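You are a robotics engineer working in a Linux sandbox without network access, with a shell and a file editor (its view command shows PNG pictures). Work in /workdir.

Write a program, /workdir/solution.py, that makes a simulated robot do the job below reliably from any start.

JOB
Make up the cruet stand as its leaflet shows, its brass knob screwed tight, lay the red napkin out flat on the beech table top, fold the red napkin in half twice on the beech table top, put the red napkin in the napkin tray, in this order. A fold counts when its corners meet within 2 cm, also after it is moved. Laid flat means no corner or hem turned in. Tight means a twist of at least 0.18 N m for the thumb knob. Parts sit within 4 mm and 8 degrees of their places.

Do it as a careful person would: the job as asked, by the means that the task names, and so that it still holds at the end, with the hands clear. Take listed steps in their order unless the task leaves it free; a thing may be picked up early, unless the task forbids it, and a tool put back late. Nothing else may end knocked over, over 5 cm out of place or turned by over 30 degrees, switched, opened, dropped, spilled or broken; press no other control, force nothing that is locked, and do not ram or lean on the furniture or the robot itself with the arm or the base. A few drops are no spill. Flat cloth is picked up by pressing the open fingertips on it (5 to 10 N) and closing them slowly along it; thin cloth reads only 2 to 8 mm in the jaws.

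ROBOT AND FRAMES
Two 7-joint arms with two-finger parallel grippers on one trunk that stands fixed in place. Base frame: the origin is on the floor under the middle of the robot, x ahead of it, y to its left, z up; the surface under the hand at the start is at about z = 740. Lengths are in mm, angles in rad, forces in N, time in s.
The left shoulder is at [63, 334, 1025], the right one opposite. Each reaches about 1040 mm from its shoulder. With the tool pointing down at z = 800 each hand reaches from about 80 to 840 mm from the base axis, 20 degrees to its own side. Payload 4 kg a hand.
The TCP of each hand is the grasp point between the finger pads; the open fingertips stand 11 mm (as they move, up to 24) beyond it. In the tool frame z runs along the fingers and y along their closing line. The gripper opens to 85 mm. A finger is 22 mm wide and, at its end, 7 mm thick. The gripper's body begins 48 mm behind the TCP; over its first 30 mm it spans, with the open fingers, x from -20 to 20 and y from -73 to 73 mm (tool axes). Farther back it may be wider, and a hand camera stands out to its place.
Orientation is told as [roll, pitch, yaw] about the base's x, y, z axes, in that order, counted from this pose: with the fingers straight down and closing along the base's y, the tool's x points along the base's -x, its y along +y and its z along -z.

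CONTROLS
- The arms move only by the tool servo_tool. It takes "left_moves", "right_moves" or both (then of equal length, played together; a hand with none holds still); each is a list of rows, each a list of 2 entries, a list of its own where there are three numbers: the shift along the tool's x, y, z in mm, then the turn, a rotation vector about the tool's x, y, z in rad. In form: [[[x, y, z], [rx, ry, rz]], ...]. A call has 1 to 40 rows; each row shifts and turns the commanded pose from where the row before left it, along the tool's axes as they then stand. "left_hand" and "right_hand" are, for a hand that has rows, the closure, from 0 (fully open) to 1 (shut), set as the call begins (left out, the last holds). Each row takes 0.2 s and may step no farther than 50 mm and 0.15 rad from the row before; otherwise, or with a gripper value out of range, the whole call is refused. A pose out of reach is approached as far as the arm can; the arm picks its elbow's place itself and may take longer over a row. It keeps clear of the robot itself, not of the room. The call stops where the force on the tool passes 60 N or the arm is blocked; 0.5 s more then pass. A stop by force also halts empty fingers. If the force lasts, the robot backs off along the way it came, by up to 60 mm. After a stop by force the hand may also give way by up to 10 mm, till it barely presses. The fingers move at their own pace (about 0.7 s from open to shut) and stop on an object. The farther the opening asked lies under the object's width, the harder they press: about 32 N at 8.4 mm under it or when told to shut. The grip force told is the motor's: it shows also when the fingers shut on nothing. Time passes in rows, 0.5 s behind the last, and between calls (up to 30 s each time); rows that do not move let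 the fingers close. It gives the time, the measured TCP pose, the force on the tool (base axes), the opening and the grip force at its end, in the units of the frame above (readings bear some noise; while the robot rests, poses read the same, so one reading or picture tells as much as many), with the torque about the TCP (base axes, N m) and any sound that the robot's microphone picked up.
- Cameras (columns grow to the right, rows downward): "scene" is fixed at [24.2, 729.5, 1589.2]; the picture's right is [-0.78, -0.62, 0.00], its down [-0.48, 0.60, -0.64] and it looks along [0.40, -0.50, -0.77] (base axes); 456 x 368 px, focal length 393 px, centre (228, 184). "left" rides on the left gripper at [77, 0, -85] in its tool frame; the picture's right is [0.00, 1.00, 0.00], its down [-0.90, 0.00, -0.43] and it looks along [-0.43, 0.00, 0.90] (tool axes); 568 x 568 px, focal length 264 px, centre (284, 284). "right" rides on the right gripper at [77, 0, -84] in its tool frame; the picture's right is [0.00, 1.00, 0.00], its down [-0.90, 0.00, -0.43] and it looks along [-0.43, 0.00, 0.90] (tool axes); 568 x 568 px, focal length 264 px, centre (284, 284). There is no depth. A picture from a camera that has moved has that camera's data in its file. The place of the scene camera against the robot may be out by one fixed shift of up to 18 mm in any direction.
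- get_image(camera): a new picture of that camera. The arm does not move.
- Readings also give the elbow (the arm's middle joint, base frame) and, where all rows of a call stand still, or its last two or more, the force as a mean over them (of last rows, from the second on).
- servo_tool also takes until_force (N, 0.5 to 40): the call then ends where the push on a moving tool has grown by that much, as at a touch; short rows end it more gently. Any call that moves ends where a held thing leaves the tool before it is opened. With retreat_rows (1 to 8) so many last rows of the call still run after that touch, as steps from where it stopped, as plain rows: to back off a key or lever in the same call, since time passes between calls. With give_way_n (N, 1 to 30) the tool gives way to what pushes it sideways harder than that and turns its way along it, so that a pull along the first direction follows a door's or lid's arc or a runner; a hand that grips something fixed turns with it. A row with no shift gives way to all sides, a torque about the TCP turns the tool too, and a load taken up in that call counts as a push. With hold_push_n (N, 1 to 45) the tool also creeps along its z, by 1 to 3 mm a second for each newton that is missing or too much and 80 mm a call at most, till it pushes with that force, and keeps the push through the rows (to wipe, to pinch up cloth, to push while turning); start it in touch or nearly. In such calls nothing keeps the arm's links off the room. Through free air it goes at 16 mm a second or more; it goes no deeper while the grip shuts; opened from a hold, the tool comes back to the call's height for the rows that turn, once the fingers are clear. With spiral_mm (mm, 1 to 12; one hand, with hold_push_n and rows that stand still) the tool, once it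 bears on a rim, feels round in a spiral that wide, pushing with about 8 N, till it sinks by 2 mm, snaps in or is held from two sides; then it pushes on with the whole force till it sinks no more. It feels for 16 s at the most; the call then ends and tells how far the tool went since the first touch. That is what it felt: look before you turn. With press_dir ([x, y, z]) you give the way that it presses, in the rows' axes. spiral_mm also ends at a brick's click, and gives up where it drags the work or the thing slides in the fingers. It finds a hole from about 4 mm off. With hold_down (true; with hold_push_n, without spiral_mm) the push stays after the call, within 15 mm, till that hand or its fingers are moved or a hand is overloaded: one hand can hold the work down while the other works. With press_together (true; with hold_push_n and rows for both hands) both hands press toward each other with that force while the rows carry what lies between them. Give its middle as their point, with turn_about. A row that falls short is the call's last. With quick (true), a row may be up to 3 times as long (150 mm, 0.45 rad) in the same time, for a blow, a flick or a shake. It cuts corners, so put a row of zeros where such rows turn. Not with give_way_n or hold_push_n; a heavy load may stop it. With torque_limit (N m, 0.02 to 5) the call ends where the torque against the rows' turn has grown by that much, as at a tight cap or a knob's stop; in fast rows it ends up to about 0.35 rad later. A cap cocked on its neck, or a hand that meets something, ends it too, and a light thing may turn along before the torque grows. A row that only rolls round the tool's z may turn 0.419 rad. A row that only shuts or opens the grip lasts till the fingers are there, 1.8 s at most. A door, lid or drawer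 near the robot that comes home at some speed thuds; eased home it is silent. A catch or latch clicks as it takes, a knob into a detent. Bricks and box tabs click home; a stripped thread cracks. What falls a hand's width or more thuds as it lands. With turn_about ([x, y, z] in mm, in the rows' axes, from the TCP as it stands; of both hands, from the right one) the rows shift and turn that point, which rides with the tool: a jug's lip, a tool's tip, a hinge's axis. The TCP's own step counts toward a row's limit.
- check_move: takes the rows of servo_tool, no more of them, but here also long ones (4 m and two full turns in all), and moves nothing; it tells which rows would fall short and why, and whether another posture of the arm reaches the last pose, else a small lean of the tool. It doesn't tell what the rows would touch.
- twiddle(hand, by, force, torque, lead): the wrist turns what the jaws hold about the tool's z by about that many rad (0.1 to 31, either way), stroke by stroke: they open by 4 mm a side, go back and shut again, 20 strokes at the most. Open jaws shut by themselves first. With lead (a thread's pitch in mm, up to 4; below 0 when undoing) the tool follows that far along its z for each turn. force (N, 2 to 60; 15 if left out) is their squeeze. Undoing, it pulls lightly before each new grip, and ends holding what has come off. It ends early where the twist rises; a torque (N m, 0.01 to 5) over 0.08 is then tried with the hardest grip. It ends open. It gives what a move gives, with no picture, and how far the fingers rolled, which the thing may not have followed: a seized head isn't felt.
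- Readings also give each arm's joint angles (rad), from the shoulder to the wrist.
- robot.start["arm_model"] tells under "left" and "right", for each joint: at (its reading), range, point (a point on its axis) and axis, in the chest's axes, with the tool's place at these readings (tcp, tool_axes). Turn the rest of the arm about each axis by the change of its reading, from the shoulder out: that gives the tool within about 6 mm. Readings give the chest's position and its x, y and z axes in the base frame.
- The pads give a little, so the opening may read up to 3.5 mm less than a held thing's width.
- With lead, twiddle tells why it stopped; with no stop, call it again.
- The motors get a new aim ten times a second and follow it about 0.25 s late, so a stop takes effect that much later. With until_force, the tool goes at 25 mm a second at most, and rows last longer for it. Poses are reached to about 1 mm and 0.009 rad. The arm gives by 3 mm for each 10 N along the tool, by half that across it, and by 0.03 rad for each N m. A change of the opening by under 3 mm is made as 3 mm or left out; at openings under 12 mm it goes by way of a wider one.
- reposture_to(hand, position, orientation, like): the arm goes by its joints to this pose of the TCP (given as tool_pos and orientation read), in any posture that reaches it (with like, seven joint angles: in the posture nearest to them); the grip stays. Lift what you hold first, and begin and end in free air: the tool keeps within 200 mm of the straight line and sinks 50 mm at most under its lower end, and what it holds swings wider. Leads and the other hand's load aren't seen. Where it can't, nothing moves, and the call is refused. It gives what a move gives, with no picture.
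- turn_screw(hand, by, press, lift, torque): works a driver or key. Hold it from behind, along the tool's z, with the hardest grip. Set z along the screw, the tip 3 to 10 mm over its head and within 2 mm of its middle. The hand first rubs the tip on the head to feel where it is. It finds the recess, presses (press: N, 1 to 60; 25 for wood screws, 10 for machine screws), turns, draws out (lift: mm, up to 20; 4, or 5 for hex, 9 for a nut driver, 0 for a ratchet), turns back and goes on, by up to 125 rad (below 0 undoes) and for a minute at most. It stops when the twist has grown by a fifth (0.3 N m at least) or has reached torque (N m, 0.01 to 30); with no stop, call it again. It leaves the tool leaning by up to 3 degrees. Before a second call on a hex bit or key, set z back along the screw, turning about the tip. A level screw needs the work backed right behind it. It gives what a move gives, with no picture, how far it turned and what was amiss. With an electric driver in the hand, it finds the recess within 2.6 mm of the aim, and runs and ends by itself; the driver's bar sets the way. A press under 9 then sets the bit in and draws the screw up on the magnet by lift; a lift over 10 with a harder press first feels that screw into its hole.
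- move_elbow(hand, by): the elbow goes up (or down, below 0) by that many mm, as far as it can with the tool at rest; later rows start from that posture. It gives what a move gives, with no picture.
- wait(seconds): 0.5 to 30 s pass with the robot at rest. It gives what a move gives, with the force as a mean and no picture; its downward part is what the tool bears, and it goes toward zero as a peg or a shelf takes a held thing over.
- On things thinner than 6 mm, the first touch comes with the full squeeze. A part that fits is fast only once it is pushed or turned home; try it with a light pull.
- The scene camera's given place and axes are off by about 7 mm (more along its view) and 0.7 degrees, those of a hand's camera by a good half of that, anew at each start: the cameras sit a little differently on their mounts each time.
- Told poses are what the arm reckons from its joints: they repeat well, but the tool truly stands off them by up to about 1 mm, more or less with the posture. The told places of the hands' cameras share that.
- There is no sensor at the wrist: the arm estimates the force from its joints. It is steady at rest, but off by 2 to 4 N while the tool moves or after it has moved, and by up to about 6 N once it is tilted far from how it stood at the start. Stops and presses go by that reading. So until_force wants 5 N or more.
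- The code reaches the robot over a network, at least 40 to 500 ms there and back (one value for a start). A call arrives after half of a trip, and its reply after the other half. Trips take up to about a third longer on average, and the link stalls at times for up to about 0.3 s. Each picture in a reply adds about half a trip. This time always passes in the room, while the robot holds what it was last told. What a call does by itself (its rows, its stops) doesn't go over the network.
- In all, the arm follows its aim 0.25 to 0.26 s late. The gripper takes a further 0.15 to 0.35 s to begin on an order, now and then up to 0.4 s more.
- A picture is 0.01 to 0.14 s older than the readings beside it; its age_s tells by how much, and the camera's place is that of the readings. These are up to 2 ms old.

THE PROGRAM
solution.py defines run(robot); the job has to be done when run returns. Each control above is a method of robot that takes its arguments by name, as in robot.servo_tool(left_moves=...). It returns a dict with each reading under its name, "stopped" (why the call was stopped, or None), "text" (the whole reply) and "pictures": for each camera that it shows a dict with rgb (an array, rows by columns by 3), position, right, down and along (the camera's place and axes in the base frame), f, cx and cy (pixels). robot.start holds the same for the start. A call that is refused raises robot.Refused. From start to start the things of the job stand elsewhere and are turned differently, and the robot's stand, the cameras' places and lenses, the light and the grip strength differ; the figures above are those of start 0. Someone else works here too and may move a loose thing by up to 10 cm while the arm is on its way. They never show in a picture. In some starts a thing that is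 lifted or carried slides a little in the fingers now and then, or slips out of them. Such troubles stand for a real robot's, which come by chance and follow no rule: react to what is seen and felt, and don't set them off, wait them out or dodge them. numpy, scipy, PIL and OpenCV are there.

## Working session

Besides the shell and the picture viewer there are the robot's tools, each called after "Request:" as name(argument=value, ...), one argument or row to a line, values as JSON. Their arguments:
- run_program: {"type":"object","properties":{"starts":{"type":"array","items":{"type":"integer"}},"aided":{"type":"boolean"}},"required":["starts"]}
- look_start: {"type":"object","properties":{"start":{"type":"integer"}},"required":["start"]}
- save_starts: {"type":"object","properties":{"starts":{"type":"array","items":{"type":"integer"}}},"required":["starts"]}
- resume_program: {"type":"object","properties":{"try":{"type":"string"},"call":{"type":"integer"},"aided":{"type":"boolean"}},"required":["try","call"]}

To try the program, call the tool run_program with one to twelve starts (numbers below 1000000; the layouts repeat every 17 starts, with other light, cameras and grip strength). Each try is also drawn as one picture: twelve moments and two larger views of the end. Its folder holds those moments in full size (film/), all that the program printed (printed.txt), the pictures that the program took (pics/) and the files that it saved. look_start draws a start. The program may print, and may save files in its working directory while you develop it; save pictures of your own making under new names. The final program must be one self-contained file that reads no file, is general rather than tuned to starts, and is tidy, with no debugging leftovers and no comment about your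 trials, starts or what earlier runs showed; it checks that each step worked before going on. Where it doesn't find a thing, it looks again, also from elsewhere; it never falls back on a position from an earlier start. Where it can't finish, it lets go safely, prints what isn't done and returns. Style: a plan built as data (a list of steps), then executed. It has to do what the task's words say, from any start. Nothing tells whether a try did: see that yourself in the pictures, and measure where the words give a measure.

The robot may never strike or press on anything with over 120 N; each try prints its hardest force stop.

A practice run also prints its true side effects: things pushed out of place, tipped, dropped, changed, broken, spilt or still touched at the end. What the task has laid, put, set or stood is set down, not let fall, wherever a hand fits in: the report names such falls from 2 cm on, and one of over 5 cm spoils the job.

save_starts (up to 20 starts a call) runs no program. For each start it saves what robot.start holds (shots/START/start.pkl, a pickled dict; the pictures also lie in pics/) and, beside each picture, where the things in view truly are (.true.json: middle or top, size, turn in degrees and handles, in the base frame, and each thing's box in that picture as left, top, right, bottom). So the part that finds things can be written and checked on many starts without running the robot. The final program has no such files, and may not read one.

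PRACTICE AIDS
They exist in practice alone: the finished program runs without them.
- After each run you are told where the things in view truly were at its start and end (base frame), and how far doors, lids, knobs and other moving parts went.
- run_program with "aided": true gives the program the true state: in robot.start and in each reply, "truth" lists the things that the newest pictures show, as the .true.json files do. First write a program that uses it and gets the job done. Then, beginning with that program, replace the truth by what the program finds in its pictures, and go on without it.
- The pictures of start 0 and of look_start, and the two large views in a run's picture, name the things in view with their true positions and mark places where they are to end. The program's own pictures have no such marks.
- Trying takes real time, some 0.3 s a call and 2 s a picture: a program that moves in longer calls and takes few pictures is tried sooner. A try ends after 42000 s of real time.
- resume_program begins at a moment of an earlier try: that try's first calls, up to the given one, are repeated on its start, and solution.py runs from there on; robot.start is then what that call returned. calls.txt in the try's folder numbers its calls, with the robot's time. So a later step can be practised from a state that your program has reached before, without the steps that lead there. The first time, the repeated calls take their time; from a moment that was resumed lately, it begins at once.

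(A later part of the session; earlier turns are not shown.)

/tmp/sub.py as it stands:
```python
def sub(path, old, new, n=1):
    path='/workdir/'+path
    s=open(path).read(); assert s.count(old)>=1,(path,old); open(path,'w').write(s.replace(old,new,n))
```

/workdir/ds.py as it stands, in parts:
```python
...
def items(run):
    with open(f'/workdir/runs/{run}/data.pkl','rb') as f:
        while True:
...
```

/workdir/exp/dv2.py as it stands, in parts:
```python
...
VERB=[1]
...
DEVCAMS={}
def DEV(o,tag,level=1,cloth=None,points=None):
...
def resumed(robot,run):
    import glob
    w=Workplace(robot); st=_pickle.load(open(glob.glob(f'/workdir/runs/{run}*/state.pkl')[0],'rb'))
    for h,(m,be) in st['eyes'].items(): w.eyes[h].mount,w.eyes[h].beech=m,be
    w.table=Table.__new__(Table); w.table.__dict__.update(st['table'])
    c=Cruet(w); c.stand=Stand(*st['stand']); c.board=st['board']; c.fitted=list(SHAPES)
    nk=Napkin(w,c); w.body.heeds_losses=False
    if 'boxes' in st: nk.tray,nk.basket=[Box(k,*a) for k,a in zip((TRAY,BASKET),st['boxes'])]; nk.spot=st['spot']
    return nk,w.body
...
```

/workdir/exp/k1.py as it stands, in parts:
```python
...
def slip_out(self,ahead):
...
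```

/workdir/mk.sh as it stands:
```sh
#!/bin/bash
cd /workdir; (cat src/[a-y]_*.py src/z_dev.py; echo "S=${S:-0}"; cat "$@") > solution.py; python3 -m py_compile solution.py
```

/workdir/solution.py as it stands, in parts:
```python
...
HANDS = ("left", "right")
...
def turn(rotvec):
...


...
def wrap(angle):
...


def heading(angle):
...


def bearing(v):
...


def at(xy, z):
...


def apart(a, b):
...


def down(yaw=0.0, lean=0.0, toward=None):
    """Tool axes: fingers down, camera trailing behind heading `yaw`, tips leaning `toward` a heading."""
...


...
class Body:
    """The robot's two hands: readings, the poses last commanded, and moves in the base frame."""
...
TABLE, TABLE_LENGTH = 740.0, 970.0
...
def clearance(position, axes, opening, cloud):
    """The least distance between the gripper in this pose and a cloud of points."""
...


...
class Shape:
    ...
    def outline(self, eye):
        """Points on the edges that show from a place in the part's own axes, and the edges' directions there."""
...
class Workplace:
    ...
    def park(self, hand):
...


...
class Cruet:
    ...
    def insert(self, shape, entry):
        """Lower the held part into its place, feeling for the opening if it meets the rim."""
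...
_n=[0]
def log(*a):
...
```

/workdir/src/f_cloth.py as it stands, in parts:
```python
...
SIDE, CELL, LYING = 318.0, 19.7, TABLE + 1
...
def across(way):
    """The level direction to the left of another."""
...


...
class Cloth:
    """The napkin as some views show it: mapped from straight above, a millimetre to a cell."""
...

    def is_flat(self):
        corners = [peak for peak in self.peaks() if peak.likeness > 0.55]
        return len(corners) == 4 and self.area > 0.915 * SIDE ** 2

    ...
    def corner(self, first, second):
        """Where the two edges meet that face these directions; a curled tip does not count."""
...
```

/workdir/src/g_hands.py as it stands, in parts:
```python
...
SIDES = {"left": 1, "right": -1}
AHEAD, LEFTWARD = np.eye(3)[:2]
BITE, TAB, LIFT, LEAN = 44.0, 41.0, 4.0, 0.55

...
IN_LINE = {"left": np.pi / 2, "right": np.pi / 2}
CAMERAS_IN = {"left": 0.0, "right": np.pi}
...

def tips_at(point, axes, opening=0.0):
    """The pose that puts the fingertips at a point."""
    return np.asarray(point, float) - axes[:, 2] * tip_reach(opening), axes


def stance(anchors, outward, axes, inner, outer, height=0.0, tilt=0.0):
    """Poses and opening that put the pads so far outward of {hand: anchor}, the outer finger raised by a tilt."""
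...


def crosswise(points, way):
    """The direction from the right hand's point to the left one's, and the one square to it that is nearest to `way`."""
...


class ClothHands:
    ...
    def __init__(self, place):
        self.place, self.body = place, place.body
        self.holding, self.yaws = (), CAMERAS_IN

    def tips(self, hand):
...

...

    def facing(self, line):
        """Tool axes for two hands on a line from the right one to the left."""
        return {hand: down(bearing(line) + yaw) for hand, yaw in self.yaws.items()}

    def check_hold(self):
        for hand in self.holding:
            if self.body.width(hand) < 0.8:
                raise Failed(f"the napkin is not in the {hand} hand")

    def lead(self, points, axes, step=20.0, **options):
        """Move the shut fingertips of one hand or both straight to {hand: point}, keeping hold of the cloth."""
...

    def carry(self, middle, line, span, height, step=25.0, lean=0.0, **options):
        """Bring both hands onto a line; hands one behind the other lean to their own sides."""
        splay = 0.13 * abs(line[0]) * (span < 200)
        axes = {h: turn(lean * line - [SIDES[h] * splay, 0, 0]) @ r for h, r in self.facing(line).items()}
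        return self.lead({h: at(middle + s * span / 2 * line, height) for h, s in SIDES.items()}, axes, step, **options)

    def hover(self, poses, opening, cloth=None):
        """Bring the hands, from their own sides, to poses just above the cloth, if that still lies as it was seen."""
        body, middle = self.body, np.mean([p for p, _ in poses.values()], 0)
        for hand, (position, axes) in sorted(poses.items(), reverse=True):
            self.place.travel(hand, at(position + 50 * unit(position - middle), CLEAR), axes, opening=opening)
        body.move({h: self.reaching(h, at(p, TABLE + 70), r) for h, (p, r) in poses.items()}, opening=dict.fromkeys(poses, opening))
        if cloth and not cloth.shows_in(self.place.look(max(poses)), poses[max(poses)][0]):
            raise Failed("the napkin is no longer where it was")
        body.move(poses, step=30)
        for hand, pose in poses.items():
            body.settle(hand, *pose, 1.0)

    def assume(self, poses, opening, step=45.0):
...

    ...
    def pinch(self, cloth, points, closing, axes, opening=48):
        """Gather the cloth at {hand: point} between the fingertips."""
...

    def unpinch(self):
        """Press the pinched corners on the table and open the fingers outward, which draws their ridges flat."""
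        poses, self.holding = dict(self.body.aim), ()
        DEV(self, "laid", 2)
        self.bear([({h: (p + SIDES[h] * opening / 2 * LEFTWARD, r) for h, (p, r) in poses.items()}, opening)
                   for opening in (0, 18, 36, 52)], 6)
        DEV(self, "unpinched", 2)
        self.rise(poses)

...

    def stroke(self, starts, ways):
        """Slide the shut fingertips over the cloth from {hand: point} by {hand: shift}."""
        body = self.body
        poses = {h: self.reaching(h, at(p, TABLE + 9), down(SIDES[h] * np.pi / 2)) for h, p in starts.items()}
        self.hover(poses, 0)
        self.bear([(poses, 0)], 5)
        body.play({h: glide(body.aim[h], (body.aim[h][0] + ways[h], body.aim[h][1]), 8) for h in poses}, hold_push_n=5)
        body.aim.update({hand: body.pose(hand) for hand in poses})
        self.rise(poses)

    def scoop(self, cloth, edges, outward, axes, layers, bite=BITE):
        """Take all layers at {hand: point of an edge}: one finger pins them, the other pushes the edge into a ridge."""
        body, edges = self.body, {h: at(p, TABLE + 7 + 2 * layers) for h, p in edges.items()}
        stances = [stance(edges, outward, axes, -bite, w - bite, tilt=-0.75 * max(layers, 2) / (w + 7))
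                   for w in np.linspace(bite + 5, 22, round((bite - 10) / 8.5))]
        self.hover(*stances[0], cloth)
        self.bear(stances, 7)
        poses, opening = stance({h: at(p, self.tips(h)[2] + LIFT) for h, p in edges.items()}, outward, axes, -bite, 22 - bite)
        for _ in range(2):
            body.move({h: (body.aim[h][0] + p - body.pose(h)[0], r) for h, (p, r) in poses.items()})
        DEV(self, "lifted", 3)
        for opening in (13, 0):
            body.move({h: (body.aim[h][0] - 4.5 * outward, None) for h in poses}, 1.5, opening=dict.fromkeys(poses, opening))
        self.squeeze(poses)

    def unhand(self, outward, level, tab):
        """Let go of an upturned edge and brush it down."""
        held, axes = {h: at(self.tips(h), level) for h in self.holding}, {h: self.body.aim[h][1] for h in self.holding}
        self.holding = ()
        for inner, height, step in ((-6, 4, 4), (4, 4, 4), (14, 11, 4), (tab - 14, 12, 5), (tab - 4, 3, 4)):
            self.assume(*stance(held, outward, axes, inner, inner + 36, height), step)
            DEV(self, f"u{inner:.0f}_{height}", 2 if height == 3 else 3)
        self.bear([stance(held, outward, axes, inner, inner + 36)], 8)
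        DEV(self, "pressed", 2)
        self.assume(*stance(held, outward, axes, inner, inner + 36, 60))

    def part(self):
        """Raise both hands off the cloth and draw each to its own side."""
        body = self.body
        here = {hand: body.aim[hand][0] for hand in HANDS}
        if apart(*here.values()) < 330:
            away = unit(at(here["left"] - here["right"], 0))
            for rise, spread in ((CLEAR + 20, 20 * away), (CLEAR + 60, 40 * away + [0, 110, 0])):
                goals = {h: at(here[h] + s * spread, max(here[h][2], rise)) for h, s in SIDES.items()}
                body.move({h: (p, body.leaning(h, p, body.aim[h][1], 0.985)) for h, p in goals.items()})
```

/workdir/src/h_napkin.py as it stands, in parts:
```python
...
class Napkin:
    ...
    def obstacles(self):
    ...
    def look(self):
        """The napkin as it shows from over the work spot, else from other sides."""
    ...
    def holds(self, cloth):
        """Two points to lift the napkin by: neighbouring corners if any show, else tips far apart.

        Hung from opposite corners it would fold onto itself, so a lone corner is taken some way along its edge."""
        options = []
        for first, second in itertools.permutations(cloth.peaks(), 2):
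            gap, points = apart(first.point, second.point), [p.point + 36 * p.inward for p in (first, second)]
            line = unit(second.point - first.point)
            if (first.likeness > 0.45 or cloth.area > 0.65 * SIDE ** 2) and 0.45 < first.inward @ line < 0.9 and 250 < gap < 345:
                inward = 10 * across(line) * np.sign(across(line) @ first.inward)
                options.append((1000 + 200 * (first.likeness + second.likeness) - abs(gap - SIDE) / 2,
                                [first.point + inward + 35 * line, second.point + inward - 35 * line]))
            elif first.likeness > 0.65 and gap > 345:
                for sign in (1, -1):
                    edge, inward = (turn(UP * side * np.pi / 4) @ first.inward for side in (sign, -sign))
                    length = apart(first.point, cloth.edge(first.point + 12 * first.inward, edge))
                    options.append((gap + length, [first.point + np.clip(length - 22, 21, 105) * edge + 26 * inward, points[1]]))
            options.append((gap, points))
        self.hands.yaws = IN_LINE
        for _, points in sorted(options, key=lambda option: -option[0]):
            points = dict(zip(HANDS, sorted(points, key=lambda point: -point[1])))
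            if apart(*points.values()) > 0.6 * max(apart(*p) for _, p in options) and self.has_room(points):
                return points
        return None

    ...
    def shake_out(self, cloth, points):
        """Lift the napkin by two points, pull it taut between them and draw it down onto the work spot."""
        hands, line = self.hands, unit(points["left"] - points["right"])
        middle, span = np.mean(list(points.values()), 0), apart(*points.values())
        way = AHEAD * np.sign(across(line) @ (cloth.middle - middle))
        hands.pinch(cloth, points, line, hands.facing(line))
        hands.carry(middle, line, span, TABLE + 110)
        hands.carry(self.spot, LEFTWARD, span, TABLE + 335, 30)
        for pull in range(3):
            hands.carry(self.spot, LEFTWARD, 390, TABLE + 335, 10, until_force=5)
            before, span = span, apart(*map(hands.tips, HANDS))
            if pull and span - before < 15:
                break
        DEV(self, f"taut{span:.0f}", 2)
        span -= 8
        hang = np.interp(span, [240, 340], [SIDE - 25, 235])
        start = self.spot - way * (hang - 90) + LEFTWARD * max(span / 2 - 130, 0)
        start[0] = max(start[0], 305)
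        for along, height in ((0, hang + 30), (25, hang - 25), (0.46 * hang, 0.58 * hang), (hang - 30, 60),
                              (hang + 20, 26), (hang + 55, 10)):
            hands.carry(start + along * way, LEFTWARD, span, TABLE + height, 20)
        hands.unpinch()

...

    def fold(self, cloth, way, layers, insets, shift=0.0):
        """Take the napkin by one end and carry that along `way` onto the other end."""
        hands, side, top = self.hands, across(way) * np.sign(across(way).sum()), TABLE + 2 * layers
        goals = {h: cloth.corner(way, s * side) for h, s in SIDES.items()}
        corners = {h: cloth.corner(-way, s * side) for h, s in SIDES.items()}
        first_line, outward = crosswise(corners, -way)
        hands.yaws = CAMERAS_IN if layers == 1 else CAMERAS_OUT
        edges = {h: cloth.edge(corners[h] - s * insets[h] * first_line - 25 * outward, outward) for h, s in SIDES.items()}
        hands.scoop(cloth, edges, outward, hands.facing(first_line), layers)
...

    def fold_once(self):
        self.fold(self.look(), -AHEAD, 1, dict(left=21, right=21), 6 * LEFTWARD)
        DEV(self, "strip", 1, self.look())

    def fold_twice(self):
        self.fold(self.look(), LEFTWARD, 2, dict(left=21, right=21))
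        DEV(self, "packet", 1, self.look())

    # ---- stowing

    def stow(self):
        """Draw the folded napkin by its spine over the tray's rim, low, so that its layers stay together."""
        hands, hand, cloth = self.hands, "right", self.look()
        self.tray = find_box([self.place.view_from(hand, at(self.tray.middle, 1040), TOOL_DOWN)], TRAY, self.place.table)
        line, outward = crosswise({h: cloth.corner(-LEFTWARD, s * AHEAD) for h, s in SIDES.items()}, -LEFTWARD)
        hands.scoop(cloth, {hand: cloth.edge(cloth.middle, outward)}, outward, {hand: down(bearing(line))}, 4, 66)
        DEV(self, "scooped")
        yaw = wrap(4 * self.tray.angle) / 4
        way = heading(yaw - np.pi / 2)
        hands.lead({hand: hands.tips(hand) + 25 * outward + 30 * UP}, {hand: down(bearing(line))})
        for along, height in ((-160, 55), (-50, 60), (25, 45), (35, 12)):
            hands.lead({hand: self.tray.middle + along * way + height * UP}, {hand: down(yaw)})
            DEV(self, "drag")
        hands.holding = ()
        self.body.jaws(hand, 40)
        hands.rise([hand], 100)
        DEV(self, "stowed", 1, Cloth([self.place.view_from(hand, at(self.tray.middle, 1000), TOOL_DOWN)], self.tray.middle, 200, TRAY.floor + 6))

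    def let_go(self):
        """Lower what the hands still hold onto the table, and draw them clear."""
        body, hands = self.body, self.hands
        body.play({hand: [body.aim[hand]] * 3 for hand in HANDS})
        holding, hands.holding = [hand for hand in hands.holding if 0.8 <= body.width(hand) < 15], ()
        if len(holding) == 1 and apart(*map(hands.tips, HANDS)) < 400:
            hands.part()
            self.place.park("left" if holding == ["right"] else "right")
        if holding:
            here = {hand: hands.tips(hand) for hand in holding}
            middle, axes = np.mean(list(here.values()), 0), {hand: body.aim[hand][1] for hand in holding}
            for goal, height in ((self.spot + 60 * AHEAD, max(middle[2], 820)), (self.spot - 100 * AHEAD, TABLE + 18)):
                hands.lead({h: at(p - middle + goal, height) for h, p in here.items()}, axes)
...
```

```bash
cd /workdir && cp src/g_hands.py exp/old_hands2.txt && cp src/h_napkin.py exp/old_napkin2.txt && python3 - <<'E'
import sys; sys.path.insert(0,'/tmp')
from sub import sub
import re
g='src/g_hands.py'; h='src/h_napkin.py'
def cut(path,start,end,new):
    s=open('/workdir/'+path).read(); a=s.index(start); b=s.index(end,a) if end else len(s)
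    open('/workdir/'+path,'w').write(s[:a]+new+s[b:])
cut(g,'BITE, TAB, LIFT','def tips_at','''BITE, TAB, LIFT = 44.0, 29.0, 4.0


''')
sub(g,"self.holding, self.yaws = (), CAMERAS_IN","self.holding, self.yaw = (), np.pi / 2")
cut(g,"    def facing(","    def check_hold",'''    def facing(self, line):
        """Tool axes for two hands that close along the line from the right one to the left."""
        return dict.fromkeys(HANDS, down(bearing(line) + self.yaw))

''')
cut(g,"    def carry(","    def hover",'''    def carry(self, middle, line, span, height, step=25.0, **options):
        """Bring both hands onto a line."""
        points = {hand: at(middle + sign * span / 2 * line, height) for hand, sign in SIDES.items()}
        return self.lead(points, self.facing(line), step, **options)

    def tauten(self, middle, height):
        """Draw the hands apart till the cloth between them is straight, and tell their distance."""
        span = 0.0
        for _ in range(3):
            self.carry(middle, LEFTWARD, 390, height, 10, until_force=5)
            before, span = span, apart(*map(self.tips, HANDS))
            if span - before < 15:
                break
        DEV(self, f"taut{span:.0f}", 2)
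        return span - 8

''')
sub(g,"def unpinch(self):","def unpinch(self, line):")
sub(g,"SIDES[h] * opening / 2 * LEFTWARD","SIDES[h] * opening / 2 * line")
cut(g,"    def stroke(","    def scoop","")
cut(g,"    def unhand(","    def part",'''    def slip_out(self, hand, ahead, level):
        """Open the upper finger of a leaning hand, draw the lower one from under the cloth, and brush the edge down."""
        held, axes, self.holding = self.tips(hand), self.body.aim[hand][1], ()
        upper = axes[:, 1] * np.sign(axes[2, 1])
        for opening, by in ((16, 0), (32, 0), (50, 0), (50, 20)):
            self.assume({hand: tips_at(held + upper * opening / 2 + by * ahead, axes, opening)}, opening, 5 if by else 45)
        DEV(self, "opened", 2)
        upright = {hand: down(bearing(axes[:, 1]) - np.pi / 2)}
        for inner, height in ((-16, 10), (0, 7), (20, 5), (40, 4), (46, 70)):
            self.assume(*stance({hand: at(held, level)}, ahead, upright, inner, inner + 50, height), 5 if height < 20 else 20)

''')
sub(h,"self.hands.yaws = IN_LINE","self.hands.yaw = np.pi / 2")
cut(h,"        for pull in range(3):","        hang = np.interp","        span = hands.tauten(self.spot, TABLE + 335)\n")
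sub(h,"hands.unpinch()","hands.unpinch(LEFTWARD)")
cut(h,"    def fold(self","    # ---- stowing",'''    def fold_once(self):
        """Lift the near hem, lay the other half down with its hem toward the robot, and bring the held one back onto it."""
        hands, cloth = self.hands, self.look()
        ahead, left = cloth.directions()
        corners = {hand: cloth.corner(-ahead, sign * left) for hand, sign in SIDES.items()}
        line, inward = crosswise(corners, ahead)
        points = {hand: corners[hand] - 35 * sign * line + 10 * inward for hand, sign in SIDES.items()}
        hands.yaw = -np.pi / 2
        hands.pinch(cloth, points, line, hands.facing(line))
        span = apart(*points.values()) - 12
        start = at([max(self.place.table.front + 45, 345), min(self.spot[1], self.tray.cloud()[:, 1].max() + 205)], LYING)
        hands.carry(sum(points.values()) / 2 + 40 * inward, line, span, TABLE + 110)
        hands.carry(start + 40 * AHEAD, LEFTWARD, span, TABLE + 325, 30)
        span = hands.tauten(start, TABLE + 325)
        for along, height in ((0, 305), (25, 255), (135, 180)):
            hands.carry(start + along * AHEAD, LEFTWARD, span, TABLE + height, 20)
        DEV(self, "trailing", 2)
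        goals = {hand: start + 60 * AHEAD + sign * SIDE / 2 * LEFTWARD for hand, sign in SIDES.items()}
        for stops in (((165, 140), (120, 115), (70, 72)), ((32, 32), (10, 12))):
            goals = {hand: Cloth([self.place.look(hand)], goals[hand], 140).corner(-AHEAD, sign * LEFTWARD)
                     for hand, sign in SIDES.items()}
            log(">>   goals", *(g.round().astype(int).tolist() for g in goals.values()))
            line, inward = crosswise(goals, AHEAD)
            for along, height in stops:
                hands.carry(sum(goals.values()) / 2 + along * inward + 3 * line, line, span, TABLE + height, min(height, 20))
            DEV(self, "over", 2)
        hands.unpinch(line)
        DEV(self, "strip", 1, self.look())

    def fold_twice(self):
        """Take the right end of the strip near its corners and turn it over onto the left end."""
        hands, hand, cloth, inset = self.hands, "left", self.look(), 42
        ahead, left = cloth.directions()
        right_end, left_end = ({h: cloth.corner(way, sign * ahead) for h, sign in SIDES.items()} for way in (-left, left))
        (first_line, outward), (line, way) = crosswise(right_end, -left), crosswise(left_end, left)
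        edge = cloth.edge(right_end["right"] + inset * first_line - 25 * outward, outward)
        end = at(left_end["right"] + inset * line - TAB * way, TABLE + 18)

        def axes(share, lean):
            return turn(across(way) * lean) @ down(bearing(first_line + share * (line - first_line)) + np.pi)

        cloud = self.cruet.obstacles(None)
        lean = next((lean for lean in (0.7, 0.6, 0.5, 0.4, 0.3)
                     if clearance(*tips_at(end + 15 * way, axes(1, lean)), 30, cloud) > 8), 0.2)
        log(">>   lean", lean)
        self.place.park("right")
        hands.scoop(cloth, {hand: edge}, outward, {hand: axes(0, 0)}, 2)
        DEV(self, "scooped")
        start = hands.tips(hand)
        for share, height, leaned in ((0.08, 30, 0), (0.5, 0.43 * apart(start, end), 0.5), (0.8, 70, 0.9), (0.94, 40, 1), (1, 18, 1)):
            hands.lead({hand: at(start + share * (end - start), TABLE + height)}, {hand: axes(share, leaned * lean)})
        DEV(self, "down")
        hands.slip_out(hand, way, TABLE + 8)
        DEV(self, "packet", 1, self.look())

''')
sub('src/f_cloth.py',"    def is_flat(self):",'''    def directions(self):
        """The two directions of its edges that are nearest to ahead and to the left."""
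        angle = np.radians(cv2.minAreaRect(self.outline[:, :2].astype(np.float32))[2])
        return heading(wrap(4 * angle) / 4), heading(wrap(4 * angle) / 4 + np.pi / 2)

    def is_flat(self):''')
E
cat > exp/full.py <<'E'
VERB[0]=2
DEVCAMS.update(trailing='s')
T0=_time.time(); CAP=50*60
_lg=Body.call
def _capped(self,control,**a):
    if _time.time()-T0>CAP: log('!! TIME CAP'); raise SystemExit
    return _lg(self,control,**a)
Body.call=_capped
_co=carry_out
def carry_out(step):
    r=_co(step); log(f'>> == {step.name}: {r} call {_n[0]} real {(_time.time()-T0)/60:.0f} min') if 'napkin' in step.name or 'check' in step.name or not r else None; return r
TRIES=3
E
S=0 ./mk.sh exp/dv2.py exp/full.py; python3 -m pyflakes solution.py 2>/dev/null | head
```

```text
(no output)
```

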